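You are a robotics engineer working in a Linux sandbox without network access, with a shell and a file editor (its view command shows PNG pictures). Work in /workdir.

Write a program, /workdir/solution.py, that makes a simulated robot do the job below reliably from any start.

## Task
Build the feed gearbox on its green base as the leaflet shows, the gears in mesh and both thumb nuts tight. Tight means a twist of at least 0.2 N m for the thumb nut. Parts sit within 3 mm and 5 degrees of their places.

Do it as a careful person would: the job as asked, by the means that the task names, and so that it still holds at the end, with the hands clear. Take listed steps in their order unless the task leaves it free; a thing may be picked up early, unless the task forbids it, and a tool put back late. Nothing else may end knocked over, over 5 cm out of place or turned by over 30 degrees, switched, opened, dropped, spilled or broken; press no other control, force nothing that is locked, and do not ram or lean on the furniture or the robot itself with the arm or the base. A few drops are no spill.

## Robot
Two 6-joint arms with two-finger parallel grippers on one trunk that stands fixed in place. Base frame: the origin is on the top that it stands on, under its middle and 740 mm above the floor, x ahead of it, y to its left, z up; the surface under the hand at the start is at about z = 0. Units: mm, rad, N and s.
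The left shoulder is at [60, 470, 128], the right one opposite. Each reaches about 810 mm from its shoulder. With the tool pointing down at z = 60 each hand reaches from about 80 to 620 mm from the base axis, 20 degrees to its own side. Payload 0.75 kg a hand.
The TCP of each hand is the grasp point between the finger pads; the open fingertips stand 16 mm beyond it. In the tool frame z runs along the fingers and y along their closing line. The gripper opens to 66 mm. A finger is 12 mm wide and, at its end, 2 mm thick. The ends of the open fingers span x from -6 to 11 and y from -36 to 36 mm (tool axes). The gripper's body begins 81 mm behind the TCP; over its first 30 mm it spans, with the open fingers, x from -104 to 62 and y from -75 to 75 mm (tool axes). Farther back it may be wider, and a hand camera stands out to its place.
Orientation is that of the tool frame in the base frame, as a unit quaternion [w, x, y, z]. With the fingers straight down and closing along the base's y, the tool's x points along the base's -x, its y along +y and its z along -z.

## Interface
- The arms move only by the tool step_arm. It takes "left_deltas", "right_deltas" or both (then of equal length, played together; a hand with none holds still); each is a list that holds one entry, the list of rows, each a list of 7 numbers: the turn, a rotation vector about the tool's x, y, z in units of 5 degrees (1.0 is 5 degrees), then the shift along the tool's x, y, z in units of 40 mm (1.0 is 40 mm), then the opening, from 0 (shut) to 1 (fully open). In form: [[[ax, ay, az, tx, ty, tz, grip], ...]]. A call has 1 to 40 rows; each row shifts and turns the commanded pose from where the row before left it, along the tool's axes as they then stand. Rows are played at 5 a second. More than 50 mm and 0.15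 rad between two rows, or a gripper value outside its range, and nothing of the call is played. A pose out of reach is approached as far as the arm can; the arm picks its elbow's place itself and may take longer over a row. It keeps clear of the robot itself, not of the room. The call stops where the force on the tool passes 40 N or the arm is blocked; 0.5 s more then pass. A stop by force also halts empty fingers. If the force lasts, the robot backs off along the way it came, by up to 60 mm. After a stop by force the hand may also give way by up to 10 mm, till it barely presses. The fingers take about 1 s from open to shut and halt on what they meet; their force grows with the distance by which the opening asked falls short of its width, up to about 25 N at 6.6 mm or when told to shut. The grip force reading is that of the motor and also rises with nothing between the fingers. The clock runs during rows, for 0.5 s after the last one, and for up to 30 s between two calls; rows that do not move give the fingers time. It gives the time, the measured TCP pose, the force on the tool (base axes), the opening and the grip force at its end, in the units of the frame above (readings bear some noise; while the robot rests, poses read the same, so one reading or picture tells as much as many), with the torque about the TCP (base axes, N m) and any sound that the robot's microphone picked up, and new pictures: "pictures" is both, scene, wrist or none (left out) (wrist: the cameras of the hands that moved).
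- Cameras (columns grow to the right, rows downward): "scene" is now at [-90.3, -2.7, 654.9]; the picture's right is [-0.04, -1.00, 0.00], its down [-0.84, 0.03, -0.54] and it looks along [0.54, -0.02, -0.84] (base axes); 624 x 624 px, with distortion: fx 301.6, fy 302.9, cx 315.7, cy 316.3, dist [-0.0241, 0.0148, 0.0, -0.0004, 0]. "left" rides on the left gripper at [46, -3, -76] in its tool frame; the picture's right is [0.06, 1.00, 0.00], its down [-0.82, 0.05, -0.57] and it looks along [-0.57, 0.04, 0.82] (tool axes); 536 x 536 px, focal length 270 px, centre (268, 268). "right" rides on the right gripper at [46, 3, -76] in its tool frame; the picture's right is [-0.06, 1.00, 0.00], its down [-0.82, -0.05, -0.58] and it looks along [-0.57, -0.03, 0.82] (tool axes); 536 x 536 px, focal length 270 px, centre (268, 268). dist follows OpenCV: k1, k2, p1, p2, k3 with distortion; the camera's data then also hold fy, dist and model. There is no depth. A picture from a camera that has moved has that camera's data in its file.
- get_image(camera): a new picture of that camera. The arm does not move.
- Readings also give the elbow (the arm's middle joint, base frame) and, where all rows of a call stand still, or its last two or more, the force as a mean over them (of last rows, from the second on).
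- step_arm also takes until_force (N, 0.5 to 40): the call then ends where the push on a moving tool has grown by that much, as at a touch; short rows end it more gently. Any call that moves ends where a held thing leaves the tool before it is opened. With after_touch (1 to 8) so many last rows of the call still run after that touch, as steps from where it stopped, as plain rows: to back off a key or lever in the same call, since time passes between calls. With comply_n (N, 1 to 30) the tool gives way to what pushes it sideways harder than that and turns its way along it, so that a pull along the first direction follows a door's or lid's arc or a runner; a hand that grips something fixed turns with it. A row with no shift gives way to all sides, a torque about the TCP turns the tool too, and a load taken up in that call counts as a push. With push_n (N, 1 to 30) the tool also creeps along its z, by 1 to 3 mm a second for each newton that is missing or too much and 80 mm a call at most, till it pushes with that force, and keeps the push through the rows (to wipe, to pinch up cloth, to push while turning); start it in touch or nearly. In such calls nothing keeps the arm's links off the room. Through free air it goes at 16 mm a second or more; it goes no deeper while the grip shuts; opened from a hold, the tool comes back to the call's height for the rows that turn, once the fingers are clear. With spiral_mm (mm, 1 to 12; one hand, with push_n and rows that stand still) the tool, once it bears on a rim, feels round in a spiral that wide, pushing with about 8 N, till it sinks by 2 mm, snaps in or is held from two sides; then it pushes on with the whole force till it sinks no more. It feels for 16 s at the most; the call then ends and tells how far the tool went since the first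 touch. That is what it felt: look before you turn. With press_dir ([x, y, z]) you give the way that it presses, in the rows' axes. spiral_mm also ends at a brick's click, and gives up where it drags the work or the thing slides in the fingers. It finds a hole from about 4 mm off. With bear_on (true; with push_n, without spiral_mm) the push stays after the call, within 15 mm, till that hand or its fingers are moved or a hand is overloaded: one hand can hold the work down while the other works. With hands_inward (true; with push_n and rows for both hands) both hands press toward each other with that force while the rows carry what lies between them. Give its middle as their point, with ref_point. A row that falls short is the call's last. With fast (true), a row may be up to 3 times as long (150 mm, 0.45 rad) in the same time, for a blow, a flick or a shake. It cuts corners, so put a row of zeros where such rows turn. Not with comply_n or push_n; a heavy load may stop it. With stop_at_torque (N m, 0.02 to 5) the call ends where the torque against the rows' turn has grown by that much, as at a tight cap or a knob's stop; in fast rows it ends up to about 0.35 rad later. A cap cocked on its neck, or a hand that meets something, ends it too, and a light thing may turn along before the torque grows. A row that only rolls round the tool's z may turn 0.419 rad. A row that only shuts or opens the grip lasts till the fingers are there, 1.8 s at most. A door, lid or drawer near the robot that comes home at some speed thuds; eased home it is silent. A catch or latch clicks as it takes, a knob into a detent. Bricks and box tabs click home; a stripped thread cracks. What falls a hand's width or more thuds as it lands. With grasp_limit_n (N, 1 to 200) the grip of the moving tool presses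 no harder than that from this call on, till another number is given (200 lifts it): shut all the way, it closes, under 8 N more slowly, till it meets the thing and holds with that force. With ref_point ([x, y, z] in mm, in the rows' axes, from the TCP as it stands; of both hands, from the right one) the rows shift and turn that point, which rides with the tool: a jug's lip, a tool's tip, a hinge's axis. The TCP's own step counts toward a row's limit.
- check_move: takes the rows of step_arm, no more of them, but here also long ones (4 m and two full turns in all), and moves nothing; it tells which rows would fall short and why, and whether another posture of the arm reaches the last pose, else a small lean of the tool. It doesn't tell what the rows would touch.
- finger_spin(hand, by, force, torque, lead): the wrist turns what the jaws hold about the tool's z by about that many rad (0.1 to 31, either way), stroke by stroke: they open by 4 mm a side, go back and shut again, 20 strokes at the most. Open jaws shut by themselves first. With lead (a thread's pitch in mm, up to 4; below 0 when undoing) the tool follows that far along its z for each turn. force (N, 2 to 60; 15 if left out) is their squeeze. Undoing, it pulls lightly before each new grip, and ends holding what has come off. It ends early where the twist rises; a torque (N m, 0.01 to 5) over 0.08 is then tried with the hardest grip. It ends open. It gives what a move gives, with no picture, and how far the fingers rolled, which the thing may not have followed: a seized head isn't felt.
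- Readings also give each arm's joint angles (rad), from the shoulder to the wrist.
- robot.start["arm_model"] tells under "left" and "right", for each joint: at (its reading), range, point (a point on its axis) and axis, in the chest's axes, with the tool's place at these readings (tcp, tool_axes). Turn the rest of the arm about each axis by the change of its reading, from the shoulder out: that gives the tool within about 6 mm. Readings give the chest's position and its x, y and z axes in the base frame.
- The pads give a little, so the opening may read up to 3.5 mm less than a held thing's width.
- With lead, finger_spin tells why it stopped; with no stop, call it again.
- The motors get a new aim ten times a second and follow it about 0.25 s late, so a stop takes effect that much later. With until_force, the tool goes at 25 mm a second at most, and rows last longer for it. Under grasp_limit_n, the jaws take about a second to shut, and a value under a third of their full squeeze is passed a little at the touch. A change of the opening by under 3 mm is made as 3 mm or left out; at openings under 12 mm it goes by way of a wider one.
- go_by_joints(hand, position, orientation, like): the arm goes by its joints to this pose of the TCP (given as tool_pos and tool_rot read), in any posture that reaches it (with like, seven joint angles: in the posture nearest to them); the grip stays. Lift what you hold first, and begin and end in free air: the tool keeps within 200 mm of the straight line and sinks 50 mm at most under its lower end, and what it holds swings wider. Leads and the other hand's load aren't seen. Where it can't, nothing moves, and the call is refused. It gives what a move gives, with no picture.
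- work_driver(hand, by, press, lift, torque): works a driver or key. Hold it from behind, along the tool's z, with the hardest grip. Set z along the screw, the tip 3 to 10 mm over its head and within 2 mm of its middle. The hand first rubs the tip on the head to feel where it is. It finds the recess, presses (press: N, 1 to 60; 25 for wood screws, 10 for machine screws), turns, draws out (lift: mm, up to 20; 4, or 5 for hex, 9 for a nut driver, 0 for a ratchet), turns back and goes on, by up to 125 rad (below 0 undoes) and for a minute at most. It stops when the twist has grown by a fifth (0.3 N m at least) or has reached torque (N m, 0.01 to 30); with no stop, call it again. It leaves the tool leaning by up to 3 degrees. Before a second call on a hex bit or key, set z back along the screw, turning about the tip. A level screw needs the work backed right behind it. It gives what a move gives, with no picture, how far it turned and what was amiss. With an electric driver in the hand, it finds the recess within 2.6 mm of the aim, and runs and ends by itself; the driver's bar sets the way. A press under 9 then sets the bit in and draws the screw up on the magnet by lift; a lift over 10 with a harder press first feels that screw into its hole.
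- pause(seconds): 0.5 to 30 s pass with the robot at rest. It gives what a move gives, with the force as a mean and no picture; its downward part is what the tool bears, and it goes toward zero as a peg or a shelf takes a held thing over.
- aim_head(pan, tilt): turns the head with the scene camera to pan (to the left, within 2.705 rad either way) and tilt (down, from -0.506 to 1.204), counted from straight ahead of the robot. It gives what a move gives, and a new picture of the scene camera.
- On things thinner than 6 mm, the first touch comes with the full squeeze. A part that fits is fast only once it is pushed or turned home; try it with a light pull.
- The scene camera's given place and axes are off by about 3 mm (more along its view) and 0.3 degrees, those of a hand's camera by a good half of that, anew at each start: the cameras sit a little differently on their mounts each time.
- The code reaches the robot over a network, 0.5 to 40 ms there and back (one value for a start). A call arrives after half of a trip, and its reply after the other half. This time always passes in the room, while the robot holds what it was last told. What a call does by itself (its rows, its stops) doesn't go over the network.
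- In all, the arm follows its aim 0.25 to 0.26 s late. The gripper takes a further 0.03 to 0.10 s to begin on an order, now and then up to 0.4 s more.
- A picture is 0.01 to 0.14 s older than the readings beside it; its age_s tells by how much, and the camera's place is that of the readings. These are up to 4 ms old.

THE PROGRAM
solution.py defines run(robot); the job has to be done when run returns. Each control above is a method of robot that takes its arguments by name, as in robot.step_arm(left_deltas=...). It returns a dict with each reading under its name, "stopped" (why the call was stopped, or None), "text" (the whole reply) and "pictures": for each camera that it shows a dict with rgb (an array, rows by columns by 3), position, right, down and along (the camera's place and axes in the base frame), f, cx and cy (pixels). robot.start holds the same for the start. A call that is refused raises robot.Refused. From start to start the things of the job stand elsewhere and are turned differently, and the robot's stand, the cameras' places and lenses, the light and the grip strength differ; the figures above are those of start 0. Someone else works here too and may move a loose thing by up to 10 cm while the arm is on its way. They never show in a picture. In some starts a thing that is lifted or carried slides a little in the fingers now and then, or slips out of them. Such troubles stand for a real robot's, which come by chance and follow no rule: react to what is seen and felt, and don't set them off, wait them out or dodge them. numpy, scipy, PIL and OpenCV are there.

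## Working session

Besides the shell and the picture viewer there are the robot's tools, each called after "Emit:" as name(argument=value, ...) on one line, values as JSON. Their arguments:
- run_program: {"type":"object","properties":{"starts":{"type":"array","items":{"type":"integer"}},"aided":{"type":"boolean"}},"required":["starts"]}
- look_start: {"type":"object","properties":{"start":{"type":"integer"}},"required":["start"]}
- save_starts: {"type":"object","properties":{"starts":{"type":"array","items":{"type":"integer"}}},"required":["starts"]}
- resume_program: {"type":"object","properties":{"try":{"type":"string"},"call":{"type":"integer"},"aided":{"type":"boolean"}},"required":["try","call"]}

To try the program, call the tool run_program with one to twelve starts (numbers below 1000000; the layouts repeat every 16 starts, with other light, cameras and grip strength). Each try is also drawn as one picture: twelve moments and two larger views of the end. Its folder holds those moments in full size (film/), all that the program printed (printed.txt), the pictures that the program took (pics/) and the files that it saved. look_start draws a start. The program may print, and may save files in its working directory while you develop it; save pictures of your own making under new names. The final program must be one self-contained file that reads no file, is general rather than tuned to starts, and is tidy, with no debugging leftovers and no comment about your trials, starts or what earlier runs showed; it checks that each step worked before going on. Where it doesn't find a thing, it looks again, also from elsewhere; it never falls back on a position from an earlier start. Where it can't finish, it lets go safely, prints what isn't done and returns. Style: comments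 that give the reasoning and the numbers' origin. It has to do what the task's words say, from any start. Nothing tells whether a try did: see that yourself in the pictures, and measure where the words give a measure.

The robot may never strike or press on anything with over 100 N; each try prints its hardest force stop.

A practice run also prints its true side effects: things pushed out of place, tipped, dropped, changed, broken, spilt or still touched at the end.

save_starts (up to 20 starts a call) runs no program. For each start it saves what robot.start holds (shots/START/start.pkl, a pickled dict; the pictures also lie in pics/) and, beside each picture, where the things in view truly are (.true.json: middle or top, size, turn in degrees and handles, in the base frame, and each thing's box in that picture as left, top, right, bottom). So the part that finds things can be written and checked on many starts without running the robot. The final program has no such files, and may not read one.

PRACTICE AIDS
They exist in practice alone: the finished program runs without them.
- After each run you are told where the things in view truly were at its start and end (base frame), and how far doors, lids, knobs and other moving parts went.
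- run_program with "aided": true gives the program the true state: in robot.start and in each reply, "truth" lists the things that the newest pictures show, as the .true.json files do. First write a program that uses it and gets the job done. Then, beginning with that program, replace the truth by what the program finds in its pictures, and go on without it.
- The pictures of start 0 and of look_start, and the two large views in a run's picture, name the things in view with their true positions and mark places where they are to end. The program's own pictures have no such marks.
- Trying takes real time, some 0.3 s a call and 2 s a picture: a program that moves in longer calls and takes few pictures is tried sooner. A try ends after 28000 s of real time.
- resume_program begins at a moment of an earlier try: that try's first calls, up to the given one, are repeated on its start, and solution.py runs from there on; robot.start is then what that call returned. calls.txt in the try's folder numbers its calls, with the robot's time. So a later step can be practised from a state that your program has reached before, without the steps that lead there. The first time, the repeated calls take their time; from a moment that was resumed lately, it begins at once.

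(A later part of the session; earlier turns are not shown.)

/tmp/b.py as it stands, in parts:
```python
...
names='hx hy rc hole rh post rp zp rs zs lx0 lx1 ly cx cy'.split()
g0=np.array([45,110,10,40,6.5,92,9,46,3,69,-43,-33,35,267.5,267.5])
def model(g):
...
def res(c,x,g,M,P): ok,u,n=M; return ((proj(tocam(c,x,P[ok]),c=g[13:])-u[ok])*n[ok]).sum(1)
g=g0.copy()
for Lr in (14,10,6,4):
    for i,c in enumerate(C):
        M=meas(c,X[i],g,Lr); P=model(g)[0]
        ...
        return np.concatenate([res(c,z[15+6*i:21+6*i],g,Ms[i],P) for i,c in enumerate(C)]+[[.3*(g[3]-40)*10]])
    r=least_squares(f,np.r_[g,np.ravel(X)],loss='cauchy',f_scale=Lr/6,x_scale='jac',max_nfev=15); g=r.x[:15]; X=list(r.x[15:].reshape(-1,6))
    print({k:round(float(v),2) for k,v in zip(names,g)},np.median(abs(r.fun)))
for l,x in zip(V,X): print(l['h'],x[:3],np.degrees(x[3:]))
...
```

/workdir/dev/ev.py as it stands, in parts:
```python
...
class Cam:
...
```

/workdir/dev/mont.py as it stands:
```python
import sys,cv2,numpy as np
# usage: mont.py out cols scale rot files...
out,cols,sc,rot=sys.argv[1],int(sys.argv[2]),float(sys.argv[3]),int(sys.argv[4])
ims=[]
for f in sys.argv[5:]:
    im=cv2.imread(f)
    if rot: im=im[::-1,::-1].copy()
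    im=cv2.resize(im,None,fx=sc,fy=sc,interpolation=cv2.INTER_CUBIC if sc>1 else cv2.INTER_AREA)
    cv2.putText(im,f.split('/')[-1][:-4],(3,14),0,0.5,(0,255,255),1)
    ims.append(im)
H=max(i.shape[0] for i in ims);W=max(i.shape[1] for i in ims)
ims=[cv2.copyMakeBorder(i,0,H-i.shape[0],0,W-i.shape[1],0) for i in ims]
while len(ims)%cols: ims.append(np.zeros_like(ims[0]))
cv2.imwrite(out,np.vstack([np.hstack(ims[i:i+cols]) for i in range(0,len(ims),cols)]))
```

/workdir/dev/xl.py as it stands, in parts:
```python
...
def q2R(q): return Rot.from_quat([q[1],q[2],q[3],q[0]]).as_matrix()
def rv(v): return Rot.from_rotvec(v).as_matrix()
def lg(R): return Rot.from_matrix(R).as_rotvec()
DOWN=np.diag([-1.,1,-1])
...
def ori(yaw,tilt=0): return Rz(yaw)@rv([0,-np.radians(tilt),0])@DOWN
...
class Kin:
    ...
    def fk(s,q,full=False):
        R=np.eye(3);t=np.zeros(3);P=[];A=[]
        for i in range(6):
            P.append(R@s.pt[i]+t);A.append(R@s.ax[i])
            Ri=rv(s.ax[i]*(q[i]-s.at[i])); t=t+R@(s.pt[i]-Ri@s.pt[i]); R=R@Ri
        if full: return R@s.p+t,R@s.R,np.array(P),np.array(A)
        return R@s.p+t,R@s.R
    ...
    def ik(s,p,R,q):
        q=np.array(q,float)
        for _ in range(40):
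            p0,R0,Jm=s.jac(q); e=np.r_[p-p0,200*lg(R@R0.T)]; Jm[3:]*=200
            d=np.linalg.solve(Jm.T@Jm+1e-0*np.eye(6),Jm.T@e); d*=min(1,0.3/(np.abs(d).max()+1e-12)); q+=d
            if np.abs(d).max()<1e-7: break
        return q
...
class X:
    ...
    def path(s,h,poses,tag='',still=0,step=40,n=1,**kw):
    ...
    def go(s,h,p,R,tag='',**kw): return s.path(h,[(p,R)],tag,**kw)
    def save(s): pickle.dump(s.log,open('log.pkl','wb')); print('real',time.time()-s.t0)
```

View /tmp/m.png

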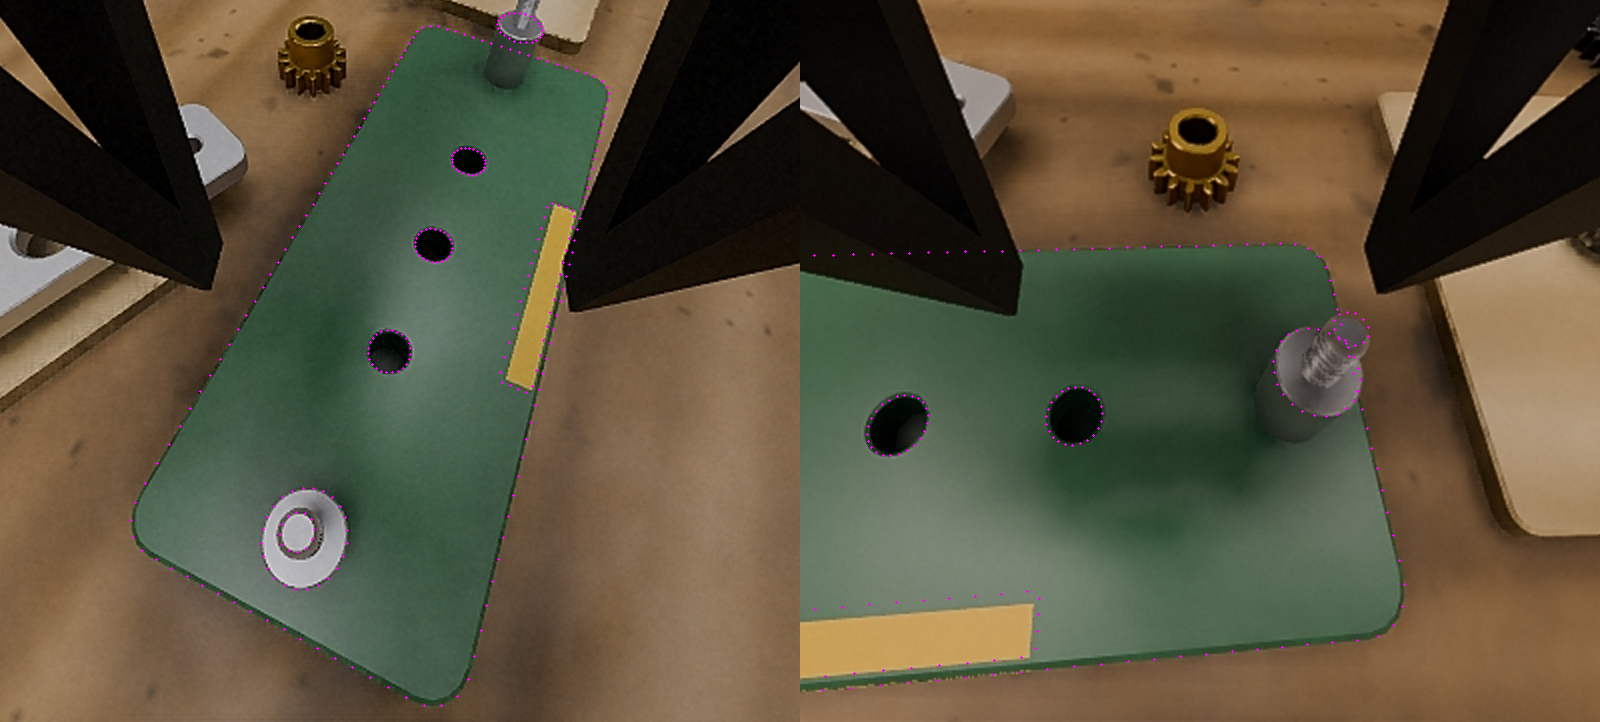

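```bash
cd /workdir; python3 - <<'E'
s=open('/tmp/b.py').read()
s=s.replace("r=least_squares(f,np.r_[g,np.ravel(X)],loss='cauchy',f_scale=Lr/6,x_scale='jac',max_nfev=15); g=r.x[:15]; X=list(r.x[15:].reshape(-1,6))","""z=np.r_[g,np.ravel(X)]
    for it in range(3):
        r0=f(z); Jm=np.array([(f(z+1e-5*e)-r0)/1e-5 for e in np.eye(len(z))]).T; w=1/(1+(r0/(Lr/6))**2)
        z=z-np.linalg.solve(Jm.T@(w[:,None]*Jm)+1e-3*np.eye(len(z)),Jm.T@(w*r0))
    g=z[:15]; X=list(z[15:].reshape(-1,6))""").replace("abs(r.fun)","abs(r0)")
s=s.replace("g=g0.copy()\n","g=g0.copy()\nX[4]=np.r_[4,10,5,np.radians([-1,4,-1])]\n").replace("-43,-33,35","-43,-35,35")
open('/tmp/b.py','w').write(s)
E
python3 /tmp/b.py
cat > /tmp/c.py <<'E'
import sys; sys.path.insert(0,'/workdir/dev')
from ev import *
from scipy.optimize import least_squares
L=pickle.load(open('/workdir/runs/003_start1/log.pkl','rb'))
V=[l for l in L if l['tag']=='view']; V=V[:8]+V[10:18]
X,g=pickle.load(open('/tmp/X.pkl','rb'))
for h in('left','right'):
    K=Kin(L[0]['r']['arm_model'][h],np.array([0,0,128.])); D=[]
    for l,x in zip(V,X):
        if l['h']!=h: continue
        r=l['r'];c=Cam(r['pictures'][h]);p=np.array(r[h+'_tool_pos']);R=q2R(r[h+'_tool_rot'])
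        q=K.ik(p,R,np.array(r[h+'_joint angles'])[J])
        tc=R.T@(c.t-p);Rc=R.T@c.R
        Rt=rv(x[3:])@c.R@Rc.T; pt=c.t+x[:3]-Rt@tc
        print(h,tc,np.degrees(lg(Rc)),'q',q,'dq',np.degrees(K.ik(pt,Rt,q)-q),'dp',pt-p)
        D.append((q,tc,Rc,c.t+x[:3],rv(x[3:])@c.R))
    def f(z):
        o=[]
        for q,tc,Rc,t,Rw in D:
            p,R=K.fk(q+z[:6]); o+=[p+R@(tc+z[6:9])-t,lg(R@rv(z[9:12])@Rc@Rw.T)*150]
        return np.r_[np.concatenate(o),z[6:9]/2*.5,z[9:12]/.004*.5]
    r=least_squares(f,np.zeros(12)); print(np.degrees(r.x[:6]),r.x[6:9],np.degrees(r.x[9:])); print(r.fun[:-6].reshape(-1,6))
E
python3 /tmp/c.py
```

```text
no
no
no
{'hx': 44.41, 'hy': 109.02, 'rc': 10.48, 'hole': 40.0, 'rh': 6.28, 'post': 91.31, 'rp': 8.69, 'zp': 47.04, 'rs': 2.82, 'zs': 67.8, 'lx0': -42.92, 'lx1': -34.61, 'ly': 34.06, 'cx': 267.28, 'cy': 268.74} 0.20876602143634387
{'hx': 44.42, 'hy': 109.02, 'rc': 10.53, 'hole': 40.0, 'rh': 6.29, 'post': 91.33, 'rp': 8.71, 'zp': 47.15, 'rs': 2.82, 'zs': 67.72, 'lx0': -42.95, 'lx1': -34.61, 'ly': 34.05, 'cx': 267.26, 'cy': 268.67} 0.1991846123085806
{'hx': 44.43, 'hy': 109.01, 'rc': 10.58, 'hole': 40.0, 'rh': 6.29, 'post': 91.32, 'rp': 8.71, 'zp': 47.16, 'rs': 2.81, 'zs': 67.69, 'lx0': -42.94, 'lx1': -34.6, 'ly': 34.04, 'cx': 267.3, 'cy': 268.59} 0.1797415866690779
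{'hx': 44.45, 'hy': 109.01, 'rc': 10.62, 'hole': 40.0, 'rh': 6.29, 'post': 91.33, 'rp': 8.71, 'zp': 47.16, 'rs': 2.8, 'zs': 67.68, 'lx0': -42.93, 'lx1': -34.59, 'ly': 34.04, 'cx': 267.3, 'cy': 268.52} 0.1552711756987976
{'hx': 44.47, 'hy': 109.01, 'rc': 10.66, 'hole': 40.0, 'rh': 6.29, 'post': 91.33, 'rp': 8.71, 'zp': 47.15, 'rs': 2.8, 'zs': 67.67, 'lx0': -42.92, 'lx1': -34.59, 'ly': 34.04, 'cx': 267.32, 'cy': 268.43} 0.1392703515175278
{'hx': 44.48, 'hy': 109.01, 'rc': 10.68, 'hole': 40.0, 'rh': 6.29, 'post': 91.33, 'rp': 8.71, 'zp': 47.14, 'rs': 2.8, 'zs': 67.66, 'lx0': -42.92, 'lx1': -34.58, 'ly': 34.04, 'cx': 267.37, 'cy': 268.34} 0.11809799726879894
left [ 5.41  9.64 -0.35] [-1.35  4.09 -1.44]
left [6.13 9.3  0.72] [-1.09  4.04 -0.97]
left [4.68 9.88 4.21] [-0.87  4.2  -1.58]
left [3.58 8.5  3.56] [-1.09  3.76 -0.66]
left [ 8.98 12.67  8.21] [-3.39  4.23 -2.1 ]
left [ 7.71  9.56 -0.48] [-1.37  2.79 -0.46]
left [ 8.26  7.91 -2.61] [-1.11  4.3  -1.58]
left [ 7.48 10.22  3.94] [-1.97  4.68 -1.85]
right [ 3.58 -1.18 -2.62] [-2.77 -0.83 -0.37]
right [ 3.92 -1.76 -1.97] [-2.81 -0.84 -0.25]
right [ 5.45 -0.43 -4.83] [-2.7  -0.87 -0.38]
right [ 5.27 -1.09 -4.37] [-2.59 -0.8  -0.01]
right [ 5.35  1.17 -5.11] [-3.1  -0.55  0.09]
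right [ 3.09 -4.26 -3.73] [-2.62 -0.44  0.28]
right [ 4.5  -4.21 -1.87] [-2.88 -0.92 -0.39]
right [ 4.26  0.58 -2.45] [-3.08 -0.96 -0.31]
left [ 45.96  -3.71 -76.01] [-28.12 -26.54  83.59] q [ 1.18  0.31  1.43 -0.01  1.42 -0.04] dq [-2.17 -1.1   1.84  4.26 -0.23 -4.35] dp [-1.12  7.43 -0.5 ]
left [ 45.95  -3.64 -76.02] [-28.16 -26.42  83.53] q [ 1.19  0.4   1.43 -0.    1.31 -0.04] dq [-2.17 -0.92  1.47  4.29  0.16 -4.25] dp [0.06 7.58 0.38]
left [ 47.03  -3.28 -75.77] [-28.09 -26.46  83.66] q [ 1.2   0.53  1.16 -0.01  1.45  1.2 ] dq [-1.91 -1.    1.59  4.24  0.29 -4.01] dp [-0.92  7.46  0.88]
left [ 47.05  -3.34 -76.22] [-27.99 -26.4   83.61] q [ 1.16  0.38  1.53 -0.01  1.24  1.16] dq [-1.9  -0.83  1.27  4.06  0.22 -3.92] dp [-1.47  6.5   0.54]
left [ 47.2   -3.57 -75.67] [-27.97 -26.46  83.59] q [1.08 0.68 0.9  0.38 1.76 1.11] dq [-2.24 -1.38  2.3   4.33  0.13 -4.87] dp [2.46 7.11 7.53]
left [ 45.67  -3.47 -75.77] [-28.14 -26.38  83.57] q [ 1.17  0.35  1.59  0.15  0.9  -0.47] dq [-2.38 -0.98  1.68  4.9  -0.06 -4.9 ] dp [4.44 8.21 1.03]
left [ 45.23  -2.65 -75.83] [-28.13 -26.41  83.62] q [ 1.22  0.52  1.18 -0.01  1.45 -1.21] dq [-2.28 -0.96  1.56  4.42  0.05 -4.44] dp [1.8  7.43 0.66]
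left [ 46.62  -3.81 -76.1 ] [-28.05 -26.45  83.55] q [1.16 0.6  1.06 0.1  1.71 0.45] dq [-2.04 -1.13  1.88  4.07  0.02 -4.42] dp [-0.04  6.66  2.92]
[-2.17 -0.81  1.16  4.43  0.49 -4.36] [1.07 0.45 0.96] [-0.12 -0.18 -0.01]
[[ 0.07  0.06  0.6   0.27  0.34 -0.04]
 [-0.06  0.56 -0.18 -0.21  0.02 -0.23]
 [ 0.93  0.25 -0.19 -0.05 -0.06 -0.22]
 [ 0.04  1.15 -0.11  0.26  0.56 -0.15]
 [-0.85 -2.06  0.24  0.24 -0.52  0.47]
 [-0.22 -0.5  -0.07  0.47 -0.53  0.17]
 [ 0.29 -0.43 -0.2  -0.09  0.39 -0.09]
 [ 0.21  0.07  0.52 -0.29  0.36  0.32]]
right [ 47.19   2.78 -76.07] [-26.8  -28.45  90.23] q [ 1.17  0.3   1.43 -0.    1.42 -0.04] dq [-0.02  1.15 -0.83 -1.84  1.93  0.61] dp [ 4.96 -5.04 -4.3 ]
right [ 47.35   2.76 -75.91] [-26.91 -28.5   90.21] q [ 1.2   0.47  1.34 -0.01  1.35 -0.02] dq [-0.08  1.15 -1.1  -1.82  2.28  0.54] dp [ 5.23 -5.64 -3.69]
right [ 46.74   2.59 -76.01] [-26.78 -28.5   90.21] q [ 1.2   0.54  1.14 -0.01  1.46  1.2 ] dq [-0.17  1.52 -1.77 -1.79  2.46  0.36] dp [ 6.56 -4.29 -3.86]
right [ 46.46   2.15 -76.13] [-26.81 -28.48  90.1 ] q [ 1.16  0.39  1.52 -0.01  1.24  1.17] dq [-0.18  1.26 -1.24 -1.84  2.05  0.4 ] dp [ 6.32 -4.51 -3.49]
right [ 46.62   2.39 -76.13] [-26.8  -28.63  90.13] q [1.08 0.68 0.89 0.38 1.77 1.11] dq [-0.1   2.34 -3.39 -1.69  3.36  1.1 ] dp [ 6.2  -3.59 -4.73]
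right [ 47.2    3.08 -76.18] [-26.87 -28.55  90.2 ] q [ 1.17  0.35  1.58  0.15  0.91 -0.47] dq [-0.15  0.72 -0.29 -1.75  1.79  0.45] dp [ 3.21 -6.92 -6.81]
right [ 46.51   3.47 -75.93] [-26.95 -28.57  90.23] q [ 1.22  0.53  1.16 -0.01  1.46 -1.21] dq [-0.21  0.8  -0.53 -1.86  2.12  0.35] dp [ 5.94 -7.88 -3.92]
right [ 47.09   3.04 -75.92] [-26.78 -28.54  90.19] q [1.16 0.6  1.05 0.11 1.71 0.46] dq [-0.01  1.75 -2.25 -1.95  2.89  0.74] dp [ 5.75 -4.14 -2.72]
[-0.27  1.24 -0.73 -1.85  1.73  0.38] [ 0.46  1.98 -2.72] [ 0.    0.03 -0.02]
[[-0.16 -0.06  1.43 -0.06  0.03  0.01]
 [-0.52 -0.15 -0.07  0.13 -0.1   0.03]
 [-0.09  0.33 -0.4  -0.13 -0.04 -0.19]
 [-0.37  0.71  0.27 -0.42  0.24 -0.1 ]
 [ 0.54 -1.35 -1.11  0.55 -0.16 -0.14]
 [-0.1   0.35  0.54 -0.23 -0.26 -0.02]
 [ 0.05 -0.08 -0.09  0.34 -0.15 -0.14]
 [-0.1  -0.81 -0.75  0.58  0.35  0.03]]
```

```bash
cd /workdir; cat > /tmp/d.py <<'E'
import sys; sys.path.insert(0,'/workdir/dev')
from ev import *
rows=[]
for h in('left','right'):
  ims=[]
  for s in range(16):
    d=pickle.load(open(f'/workdir/shots/{s}/start.pkl','rb')); c=Cam(d['pictures'][h]); p=np.array(d[h+'_tool_pos']);R=q2R(d[h+'_tool_rot'])
    if s<6: print(h,s,R.T@(c.t-p),np.degrees(lg(R.T@c.R)),d['pictures'][h]['f'],d['pictures'][h]['cx'],list(d['pictures'][h].keys())[7:], np.degrees(lg(DOWN.T@R)))
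    if s<8: ims.append(np.vstack([c.rgb[190:250,150:210,::-1],c.rgb[190:250,330:390,::-1]]))
  rows.append(np.hstack(ims))
cv2.imwrite('/tmp/m.png',cv2.resize(np.vstack(rows),None,fx=3,fy=3,interpolation=cv2.INTER_CUBIC))
E
python3 /tmp/d.py
cat > solution.py <<'E'
import sys; sys.path.insert(0,'/workdir/dev')
from xl import *
def run(robot):
    x=X(robot)
    x.go('left',[250,330,220],ori(-30))
    h='right'
    x.go(h,[250,-300,120],ori(60),still=2)
    for g in (66,56,46,36,27,20,12,6,0,12,30,66):
        x.g[h]=g/66; x.path(h,[],tag='gap',still=5,pictures='wrist'); print(g,x.r[h+'_finger_gap'],x.r[h+'_grip_force'],x.r['clock'])
    print(robot.check_move(right_deltas=[[[0,0,0,-3,0,0,1],[0,0,0,-9,0,0,1]]]))
    print(robot.check_move(right_deltas=[[[0,0,0,1,0,0,1],[0,0,0,1,0,0,1],[0,0,0,1,0,0,1],[0,0,0,1,0,0,1]]])['text'])
    x.g[h]=0.3
    x.go(h,[130,-100,120],ori(80),still=2)
    x.go(h,[130,-100,50],ori(80),still=2); print(x.r['text'])
    x.go(h,[130,-100,0],ori(80),step=3,until_force=6); print(x.r['text'])
    for k in range(2):
        x.path(h,[],still=3); print(x.r[h+'_tool_pos'],x.r[h+'_wrist_force'],x.r[h+'_mean force'])
    x.go(h,[130,-100,30],ori(80),still=2); print('up30',x.r[h+'_tool_pos'],x.r[h+'_wrist_force'])
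    x.go(h,[130,-100,60],ori(80),still=2); print('up60',x.r[h+'_tool_pos'],x.r[h+'_wrist_force'])
    x.r=robot.go_by_joints(hand=h,position=[130,-100,40],orientation=[float(v) for v in np.roll(Rot.from_matrix(ori(80)).as_quat(),1)]); print(x.r['text'])
    x.cmd[h]=(np.array([130,-100,40.]),ori(80))
    x.path(h,[],still=10,push_n=8); print(x.r['text'])
    x.go(h,[130,-100,70],ori(80),still=2); print('up30',x.r[h+'_tool_pos'],x.r[h+'_wrist_force'])
    x.g[h]=1
    x.go(h,[200,-100,200],ori(0),still=2)
    for yaw in (0,90,160):
        x.go(h,[200,-120,200],ori(yaw),still=2)
        x.go('left',[200,150,330],ori(-90,15),still=2,pictures='wrist',tag='hand')
    x.save()
E
```

```text
left 0 [ 45.6   -3.4  -76.03] [-28.1  -26.35  83.6 ] 270.0 268.0 ['age_s', 'rgb'] [-0.8   0.92  0.34]
left 1 [ 47.25  -3.56 -76.11] [-28.1  -26.46  83.61] 270.0 268.0 ['age_s', 'rgb'] [-0.92  0.8   0.34]
left 2 [ 46.21  -3.06 -76.41] [-28.04 -26.48  83.65] 270.0 268.0 ['age_s', 'rgb'] [-0.92  0.69  0.23]
left 3 [ 47.31  -2.17 -76.08] [-28.11 -26.43  83.67] 270.0 268.0 ['age_s', 'rgb'] [-0.92  0.69  0.23]
left 4 [ 45.8   -3.01 -76.12] [-28.06 -26.56  83.57] 270.0 268.0 ['age_s', 'rgb'] [-1.03  0.69  0.23]
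left 5 [ 46.15  -3.57 -76.01] [-28.01 -26.37  83.6 ] 270.0 268.0 ['age_s', 'rgb'] [-0.69  0.8   0.23]
right 0 [ 46.2    2.89 -76.23] [-26.89 -28.51  90.3 ] 270.0 268.0 ['age_s', 'rgb'] [ 1.03  0.92 -0.46]
right 1 [ 46.6    2.71 -75.89] [-26.81 -28.5   90.26] 270.0 268.0 ['age_s', 'rgb'] [ 0.8   0.69 -0.34]
right 2 [ 46.09   2.84 -76.02] [-26.82 -28.54  90.15] 270.0 268.0 ['age_s', 'rgb'] [ 1.15  0.69 -0.46]
right 3 [ 47.03   3.38 -76.21] [-26.89 -28.55  90.24] 270.0 268.0 ['age_s', 'rgb'] [0.92 0.69 0.11]
right 4 [ 45.84   2.62 -76.23] [-26.9  -28.54  90.26] 270.0 268.0 ['age_s', 'rgb'] [ 1.15  0.8  -0.57]
right 5 [ 46.44   2.64 -75.92] [-26.74 -28.51  90.16] 270.0 268.0 ['age_s', 'rgb'] [ 1.15  0.8  -0.46]
```

View /tmp/m.png

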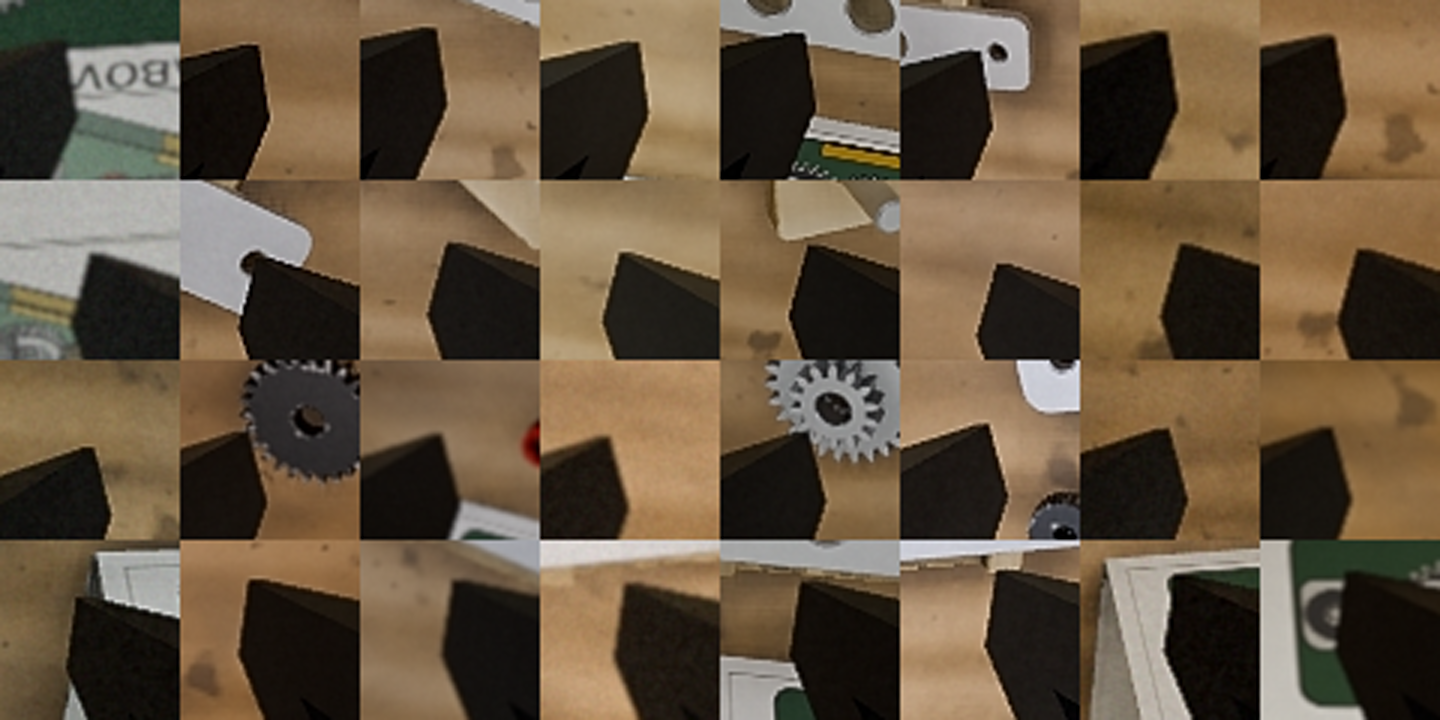

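Emit:
run_program(starts=[1])

```text
start 1: the program ran to its end; ended at 58 s after 33 calls; force stops 0; side effects: none; picture: runs/004_start1/film.png
truly, at the start (base frame, mm): gear shaft middle [120.0, 312.0, 38.0], turned -63.0 degrees; flanged bush middle [64.0, 282.0, 30.0], turned -63.0 degrees; gear shaft middle [146.0, 262.0, 38.0], turned -63.0 degrees; flanged bush middle [89.0, 232.0, 30.0], turned -63.0 degrees; gear shaft middle [172.0, 212.0, 38.0], turned -63.0 degrees; flanged bush middle [115.0, 183.0, 30.0], turned -63.0 degrees; small pinion middle [315.0, -76.0, 13.0], turned 118.0 degrees; double gear middle [87.0, -241.0, 13.0], turned 165.0 degrees; spacer collar middle [201.0, -403.0, 7.0], turned -177.0 degrees; output gear middle [384.0, -289.0, 6.0], turned 33.0 degrees; bearing plate middle [359.0, 88.0, 25.0], turned -113.0 degrees; thumb nut middle [280.0, -209.0, 19.0], turned 171.0 degrees; thumb nut middle [246.0, -318.0, 19.0], turned -70.0 degrees; plate rest middle [359.0, 88.0, 10.0], turned -113.0 degrees; gear board middle [271.0, -253.0, 5.0], turned -92.0 degrees; gearbox base middle [230.0, 0.0, 35.0], turned -90.0 degrees
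truly, at the end (base frame, mm): gear shaft middle [120.0, 312.0, 38.0], turned -63.0 degrees; flanged bush middle [64.0, 282.0, 30.0], turned -63.0 degrees; gear shaft middle [146.0, 262.0, 38.0], turned -63.0 degrees; flanged bush middle [89.0, 232.0, 30.0], turned -63.0 degrees; gear shaft middle [172.0, 212.0, 38.0], turned -63.0 degrees; flanged bush middle [115.0, 183.0, 30.0], turned -63.0 degrees; small pinion middle [315.0, -76.0, 13.0], turned 118.0 degrees; double gear middle [87.0, -241.0, 13.0], turned 165.0 degrees; spacer collar middle [201.0, -403.0, 7.0], turned -177.0 degrees; output gear middle [384.0, -289.0, 6.0], turned 33.0 degrees; bearing plate middle [359.0, 88.0, 25.0], turned -113.0 degrees; thumb nut middle [280.0, -209.0, 19.0], turned 171.0 degrees; thumb nut middle [246.0, -318.0, 19.0], turned -70.0 degrees; gearbox base middle [230.0, 0.0, 35.0], turned -90.0 degrees; gear board middle [271.0, -253.0, 5.0], turned -92.0 degrees; plate rest middle [359.0, 88.0, 10.0], turned -113.0 degrees
5, -0.9, -0.5]
right_wrist_torque: [0.07, -0.04, -0.03]
right_finger_gap: 19.2
right_grip_force: 0.0
right_joint angles: [1.379, 0.274, 0.0, 1.946, -0.01, 0.908, -0.005]
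right_elbow: [85.9, -333.9, 401.0]
right joints allow a turn about the tool's z of: [2.967, -2.967]
chest position: [-0.1, -0.0, 128.0]
chest axes: [[1.0, 0.0, 0.0], [0.0, 1.0, 0.0], [0.0, 0.0, 1.0]]
head pan, tilt: [-0.075, 1.058]
stopped in row 15 (right hand): the force on the tool changed by as much as was asked; the commanded pose now lies on the row's line, as far along as the tool got
[133.8, -97.6, 19.2] [-0.5, -1.0, -0.8] [-0.49, -0.82, -0.14]
[133.8, -97.6, 19.3] [-0.4, -0.3, -0.7] [-0.58, -0.75, -0.12]
up30 [133.5, -101.0, 42.1] [1.1, -1.5, -4.1]
up60 [133.8, -100.3, 74.3] [-0.5, -0.5, -3.4]
clock: 38.2
left_tool_pos: [249.9, 331.7, 219.3]
left_tool_rot: [0.002, 0.259, 0.966, -0.005]
left_wrist_force: [1.9, -0.1, 0.4]
left_wrist_torque: [0.07, 0.03, 0.04]
left_finger_gap: 66.0
left_grip_force: 0.0
left_joint angles: [0.623, -0.415, 0.0, 2.011, 0.007, 1.538, 0.098]
left_elbow: [6.1, 509.0, 427.0]
right_tool_pos: [131.5, -101.4, 38.4]
right_tool_rot: [-0.002, -0.639, 0.769, -0.003]
right_wrist_force: [-0.1, 0.7, 1.9]
right_wrist_torque: [-0.07, -0.04, -0.02]
right_finger_gap: 19.5
right_grip_force: 0.1
right_joint angles: [1.379, 0.236, 0.0, 1.927, -0.002, 0.986, -0.009]
right_elbow: [84.0, -343.9, 405.9]
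chest position: [-0.1, -0.0, 128.0]
chest axes: [[1.0, 0.0, 0.0], [0.0, 1.0, 0.0], [0.0, 0.0, 1.0]]
head pan, tilt: [-0.075, 1.058]
clock: 40.7
left_tool_pos: [249.9, 331.7, 219.2]
left_tool_rot: [0.003, 0.259, 0.966, -0.005]
left_wrist_force: [1.2, -1.3, 1.2]
left_mean force: [1.0, -0.73, 0.49]
left_wrist_torque: [0.07, 0.03, 0.06]
left_finger_gap: 66.0
left_grip_force: 0.0
left_joint angles: [0.623, -0.415, 0.0, 2.011, 0.007, 1.538, 0.098]
left_elbow: [6.1, 509.0, 427.0]
right_tool_pos: [131.3, -101.2, 18.8]
right_tool_rot: [-0.002, -0.641, 0.768, -0.002]
right_wrist_force: [0.9, -0.7, 11.0]
right_mean force: [0.12, -0.2, 7.5]
right_wrist_torque: [-0.11, 0.11, -0.02]
right_finger_gap: 19.2
right_grip_force: 0.0
right_joint angles: [1.381, 0.274, 0.0, 1.951, 0.0, 0.923, -0.01]
right_elbow: [85.9, -333.9, 401.0]
right joints allow a turn about the tool's z of: [2.967, -2.967]
chest position: [-0.1, -0.0, 128.0]
chest axes: [[1.0, 0.0, 0.0001], [0.0, 1.0, 0.0], [-0.0001, 0.0, 1.0]]
head pan, tilt: [-0.075, 1.058]
up30 [130.2, -108.0, 34.3] [0.8, -0.2, -3.5]
real 41.05496597290039
```

```bash
cd /workdir; grep -v -e '^left' -e '^chest' -e '^head' -e elbow runs/004_start1/printed.txt | cut -c1-900;  python3 dev/mont.py /tmp/m2.png 4 0.75 1 $(ls runs/004_start1/pics/*right.png | sed -n '2p;5p;7,8p;10p') $(ls runs/004_start1/pics/*left.png | tail -3)
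```

```text
66 66.0 0.0 6.2
56 56.1 0.1 8.0
46 45.9 0.1 9.7
36 36.0 0.0 11.4
27 27.0 0.0 13.2
20 20.1 0.1 14.9
12 12.1 0.1 16.7
6 5.9 0.0 18.4
0 0.0 26.2 20.4
12 12.1 0.0 22.1
30 30.1 0.1 23.9
66 66.0 0.0 25.8
{'stopped': None, 'text': 'right hand would fall short: row 2 (row 2: the arm is stretched; short by 155.0 mm and 0.0 rad; no clear posture reaches the last pose from here)', 'right hand would fall short': 'row 2 (row 2: the arm is stretched; short by 155.0 mm and 0.0 rad; no clear posture reaches the last pose from here)', 'pictures': {}}
every row is in reach
clock: 29.3
right_tool_pos: [134.0, -98.4, 53.7]
right_tool_rot: [0.007, -0.64, 0.768, 0.001]
right_wrist_force: [0.0, 0.0, 2.8]
right_mean force: [0.81, 0.1, 1.98]
right_wrist_torque: [-0.11, 0.03, 0.02]
right_finger_gap: 19.5
right_grip_force: 0.1
right_joint angles: [1.379, 0.208, 0.0, 1.909, -0.01, 1.012, -0.005]
right joints allow a turn about the tool's z of: [2.967, -2.967]
STOP stopped in row 15 (right hand): the force on the tool changed by as much as was asked; the commanded pose now lies on the row's line, as far along as the tool got
clock: 32.8
right_tool_pos: [134.0, -97.2, 19.2]
right_tool_rot: [0.008, -0.64, 0.768, 0.001]
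right_wrist_force: [-0.5, -0.9, -0.5]
right_wrist_torque: [0.07, -0.04, -0.03]
right_finger_gap: 19.2
right_grip_force: 0.0
right_joint angles: [1.379, 0.274, 0.0, 1.946, -0.01, 0.908, -0.005]
right joints allow a turn about the tool's z of: [2.967, -2.967]
stopped in row 15 (right hand): the force on the tool changed by as much as was asked; the commanded pose now lies on the row's line, as far along as the tool got
[133.8, -97.6, 19.2] [-0.5, -1.0, -0.8] [-0.49, -0.82, -0.14]
[133.8, -97.6, 19.3] [-0.4, -0.3, -0.7] [-0.58, -0.75, -0.12]
up30 [133.5, -101.0, 42.1] [1.1, -1.5, -4.1]
up60 [133.8, -100.3, 74.3] [-0.5, -0.5, -3.4]
clock: 38.2
right_tool_pos: [131.5, -101.4, 38.4]
right_tool_rot: [-0.002, -0.639, 0.769, -0.003]
right_wrist_force: [-0.1, 0.7, 1.9]
right_wrist_torque: [-0.07, -0.04, -0.02]
right_finger_gap: 19.5
right_grip_force: 0.1
right_joint angles: [1.379, 0.236, 0.0, 1.927, -0.002, 0.986, -0.009]
clock: 40.7
right_tool_pos: [131.3, -101.2, 18.8]
right_tool_rot: [-0.002, -0.641, 0.768, -0.002]
right_wrist_force: [0.9, -0.7, 11.0]
right_mean force: [0.12, -0.2, 7.5]
right_wrist_torque: [-0.11, 0.11, -0.02]
right_finger_gap: 19.2
right_grip_force: 0.0
right_joint angles: [1.381, 0.274, 0.0, 1.951, 0.0, 0.923, -0.01]
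right joints allow a turn about the tool's z of: [2.967, -2.967]
up30 [130.2, -108.0, 34.3] [0.8, -0.2, -3.5]
real 41.05496597290039
```

View /tmp/m2.png

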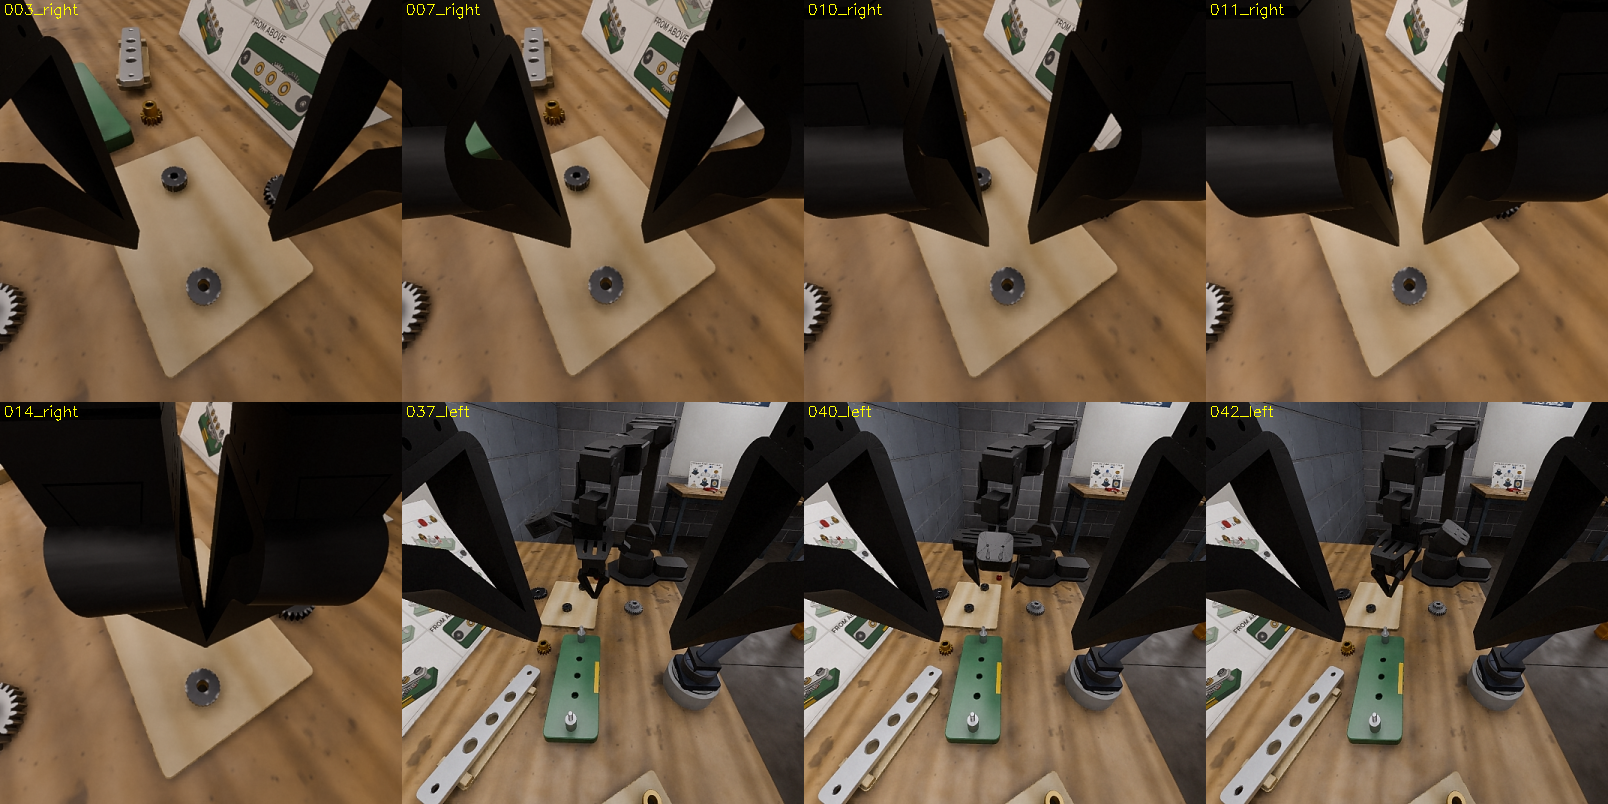

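```bash
cd /workdir; cat > solution.py <<'E'
import sys; sys.path.insert(0,'/workdir/dev')
from xl import *
def run(robot):
    x=X(robot); rng=np.random.default_rng(1)
    x.go('left',[250,330,220],ori(-30))
    h='right';K=x.kin[h]
    for p,yaw in (([230,40,130],70),([200,-150,110],60),([200,-350,110],40)):
        x.go(h,p,ori(yaw),still=2,tag='big')
        q0=K.ik(*x.cmd[h],x.q(h))
        for k in range(30):
            qc=q0+rng.uniform(-1,1,6)*np.array([15,30,25,20,20,20])*1e-3
            x.go(h,*K.fk(qc),tag='rnd%d'%(k%3),n=(1,4,1)[k%3],still=(0,0,3)[k%3])
    x.save()
E
```

```text
(no output)
```

Emit:
run_program(starts=[1,4,7,10])

```text
start 1: the program ran to its end; ended at 112 s after 94 calls; force stops 0; side effects: none; picture: runs/005_start1/film.png
truly, at the start (base frame, mm): gear shaft middle [120.0, 312.0, 38.0], turned -63.0 degrees; flanged bush middle [64.0, 282.0, 30.0], turned -63.0 degrees; gear shaft middle [146.0, 262.0, 38.0], turned -63.0 degrees; flanged bush middle [89.0, 232.0, 30.0], turned -63.0 degrees; gear shaft middle [172.0, 212.0, 38.0], turned -63.0 degrees; flanged bush middle [115.0, 183.0, 30.0], turned -63.0 degrees; small pinion middle [315.0, -76.0, 13.0], turned 118.0 degrees; double gear middle [87.0, -241.0, 13.0], turned 165.0 degrees; spacer collar middle [201.0, -403.0, 7.0], turned -177.0 degrees; output gear middle [384.0, -289.0, 6.0], turned 33.0 degrees; bearing plate middle [359.0, 88.0, 25.0], turned -113.0 degrees; thumb nut middle [280.0, -209.0, 19.0], turned 171.0 degrees; thumb nut middle [246.0, -318.0, 19.0], turned -70.0 degrees; plate rest middle [359.0, 88.0, 10.0], turned -113.0 degrees; gear board middle [271.0, -253.0, 5.0], turned -92.0 degrees; gearbox base middle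 [230.0, 0.0, 35.0], turned -90.0 degrees
truly, at the end (base frame, mm): gear shaft middle [120.0, 312.0, 38.0], turned -63.0 degrees; flanged bush middle [64.0, 282.0, 30.0], turned -63.0 degrees; gear shaft middle [146.0, 262.0, 38.0], turned -63.0 degrees; flanged bush middle [89.0, 232.0, 30.0], turned -63.0 degrees; gear shaft middle [172.0, 212.0, 38.0], turned -63.0 degrees; flanged bush middle [115.0, 183.0, 30.0], turned -63.0 degrees; small pinion middle [315.0, -76.0, 13.0], turned 118.0 degrees; double gear middle [87.0, -241.0, 13.0], turned 165.0 degrees; spacer collar middle [201.0, -403.0, 7.0], turned -177.0 degrees; output gear middle [384.0, -289.0, 6.0], turned 33.0 degrees; bearing plate middle [359.0, 88.0, 25.0], turned -113.0 degrees; thumb nut middle [280.0, -209.0, 19.0], turned 171.0 degrees; thumb nut middle [246.0, -318.0, 19.0], turned -70.0 degrees; gear board middle [271.0, -253.0, 5.0], turned -92.0 degrees; shaft board middle [118.0, 247.0, 10.0], turned -63.0 degrees; plate rest middle [359.0, 88.0, 10.0], turned -113.0 degrees
real 70.91427898406982

start 4: the program ran to its end; ended at 111 s after 94 calls; force stops 0; side effects: none; picture: runs/005_start4/film.png
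truly, at the start (base frame, mm): gear shaft middle [320.0, 406.0, 38.0], turned -70.0 degrees; flanged bush middle [260.0, 384.0, 30.0], turned -70.0 degrees; gear shaft middle [339.0, 353.0, 38.0], turned -70.0 degrees; flanged bush middle [279.0, 331.0, 30.0], turned -70.0 degrees; gear shaft middle [358.0, 300.0, 38.0], turned -70.0 degrees; flanged bush middle [298.0, 279.0, 30.0], turned -70.0 degrees; small pinion middle [193.0, -246.0, 23.0], turned -95.0 degrees; double gear middle [407.0, -164.0, 13.0], turned 145.0 degrees; spacer collar middle [94.0, -102.0, 7.0], turned 20.0 degrees; output gear middle [393.0, -307.0, 6.0], turned -23.0 degrees; bearing plate middle [383.0, 56.0, 25.0], turned -95.0 degrees; thumb nut middle [274.0, -234.0, 19.0], turned 122.0 degrees; thumb nut middle [186.0, -169.0, 19.0], turned -155.0 degrees; gear board middle [260.0, -150.0, 5.0], turned -90.0 degrees; plate rest middle [383.0, 56.0, 10.0], turned -95.0 degrees; gearbox base middle [230.0, 100.0, 35.0], turned -90.0 degrees
truly, at the end (base frame, mm): gear shaft middle [320.0, 406.0, 38.0], turned -70.0 degrees; flanged bush middle [260.0, 384.0, 30.0], turned -70.0 degrees; gear shaft middle [339.0, 353.0, 38.0], turned -70.0 degrees; flanged bush middle [279.0, 331.0, 30.0], turned -70.0 degrees; gear shaft middle [358.0, 300.0, 38.0], turned -70.0 degrees; flanged bush middle [298.0, 279.0, 30.0], turned -70.0 degrees; small pinion middle [193.0, -246.0, 23.0], turned -95.0 degrees; double gear middle [407.0, -164.0, 13.0], turned 145.0 degrees; spacer collar middle [94.0, -102.0, 7.0], turned 20.0 degrees; output gear middle [393.0, -307.0, 6.0], turned -23.0 degrees; bearing plate middle [383.0, 56.0, 25.0], turned -95.0 degrees; thumb nut middle [274.0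, -234.0, 19.0], turned 122.0 degrees; thumb nut middle [186.0, -169.0, 19.0], turned -155.0 degrees; shaft board middle [309.0, 342.0, 10.0], turned -70.0 degrees; gear board middle [260.0, -150.0, 5.0], turned -90.0 degrees; gearbox base middle [230.0, 100.0, 35.0], turned -90.0 degrees
real 70.65723061561584

start 7: the program ran to its end; ended at 112 s after 94 calls; force stops 0; side effects: none; picture: runs/005_start7/film.png
truly, at the start (base frame, mm): gear shaft middle [215.0, 268.0, 38.0], turned -115.0 degrees; flanged bush middle [157.0, 295.0, 30.0], turned -115.0 degrees; gear shaft middle [192.0, 217.0, 38.0], turned -115.0 degrees; flanged bush middle [134.0, 244.0, 30.0], turned -115.0 degrees; gear shaft middle [168.0, 167.0, 38.0], turned -115.0 degrees; flanged bush middle [110.0, 194.0, 30.0], turned -115.0 degrees; small pinion middle [423.0, -116.0, 13.0], turned -101.0 degrees; double gear middle [209.0, -323.0, 23.0], turned -138.0 degrees; spacer collar middle [230.0, -240.0, 17.0], turned 82.0 degrees; output gear middle [388.0, -293.0, 6.0], turned -1.0 degrees; bearing plate middle [346.0, 8.0, 25.0], turned -100.0 degrees; thumb nut middle [379.0, -204.0, 9.0], turned -6.0 degrees; thumb nut middle [370.0, -353.0, 9.0], turned -105.0 degrees; plate rest middle [346.0, 8.0, 10.0], turned -100.0 degrees; gearbox base middle [230.0, 0.0, 35.0], turned -90.0 degrees; gear board middle [260.0, -250.0, 5.0], turned -90.0 degrees
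truly, at the end (base frame, mm): gear shaft middle [215.0, 268.0, 38.0], turned -115.0 degrees; flanged bush middle [157.0, 295.0, 30.0], turned -115.0 degrees; gear shaft middle [192.0, 217.0, 38.0], turned -115.0 degrees; flanged bush middle [134.0, 244.0, 30.0], turned -115.0 degrees; gear shaft middle [168.0, 167.0, 38.0], turned -115.0 degrees; flanged bush middle [110.0, 194.0, 30.0], turned -115.0 degrees; small pinion middle [423.0, -116.0, 13.0], turned -101.0 degrees; double gear middle [209.0, -323.0, 23.0], turned -138.0 degrees; spacer collar middle [230.0, -240.0, 17.0], turned 82.0 degrees; output gear middle [388.0, -293.0, 6.0], turned -1.0 degrees; bearing plate middle [346.0, 8.0, 25.0], turned -100.0 degrees; thumb nut middle [379.0, -204.0, 9.0], turned -6.0 degrees; thumb nut middle [370.0, -353.0, 9.0], turned -105.0 degrees; gear board middle [260.0, -250.0, 5.0], turned -90.0 degrees; shaft board middle [163.0, 231.0, 10.0], turned -115.0 degrees; gearbox base middle [230.0, 0.0, 35.0], turned -90.0 degrees
real 70.41177868843079

start 10: the program ran to its end; ended at 112 s after 94 calls; force stops 0; side effects: none; picture: runs/005_start10/film.png
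truly, at the start (base frame, mm): gear shaft middle [350.0, 284.0, 38.0], turned -77.0 degrees; flanged bush middle [288.0, 269.0, 30.0], turned -77.0 degrees; gear shaft middle [363.0, 229.0, 38.0], turned -77.0 degrees; flanged bush middle [301.0, 215.0, 30.0], turned -77.0 degrees; gear shaft middle [376.0, 175.0, 38.0], turned -77.0 degrees; flanged bush middle [313.0, 160.0, 30.0], turned -77.0 degrees; small pinion middle [91.0, -264.0, 13.0], turned 85.0 degrees; double gear middle [82.0, -169.0, 13.0], turned 78.0 degrees; spacer collar middle [96.0, -44.0, 7.0], turned 18.0 degrees; output gear middle [174.0, -341.0, 13.0], turned 134.0 degrees; bearing plate middle [375.0, -2.0, 25.0], turned -101.0 degrees; thumb nut middle [420.0, -249.0, 9.0], turned 145.0 degrees; thumb nut middle [460.0, -387.0, 9.0], turned -153.0 degrees; plate rest middle [375.0, -2.0, 10.0], turned -101.0 degrees; gearbox base middle [230.0, 0.0, 35.0], turned -90.0 degrees; shaft board middle [332.0, 222.0, 10.0], turned -77.0 degrees
truly, at the end (base frame, mm): gear shaft middle [350.0, 284.0, 38.0], turned -77.0 degrees; flanged bush middle [288.0, 269.0, 30.0], turned -77.0 degrees; gear shaft middle [363.0, 229.0, 38.0], turned -77.0 degrees; flanged bush middle [301.0, 215.0, 30.0], turned -77.0 degrees; gear shaft middle [376.0, 175.0, 38.0], turned -77.0 degrees; flanged bush middle [313.0, 160.0, 30.0], turned -77.0 degrees; small pinion middle [91.0, -264.0, 13.0], turned 85.0 degrees; double gear middle [82.0, -169.0, 13.0], turned 78.0 degrees; spacer collar middle [96.0, -44.0, 7.0], turned 18.0 degrees; output gear middle [174.0, -341.0, 13.0], turned 134.0 degrees; bearing plate middle [375.0, -2.0, 25.0], turned -101.0 degrees; thumb nut middle [420.0, -249.0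, 9.0], turned 145.0 degrees; thumb nut middle [460.0, -387.0, 9.0], turned -153.0 degrees; gear board middle [260.0, -250.0, 5.0], turned -90.0 degrees; shaft board middle [332.0, 222.0, 10.0], turned -77.0 degrees; gearbox base middle [230.0, 0.0, 35.0], turned -90.0 degrees
real 69.11899781227112
```

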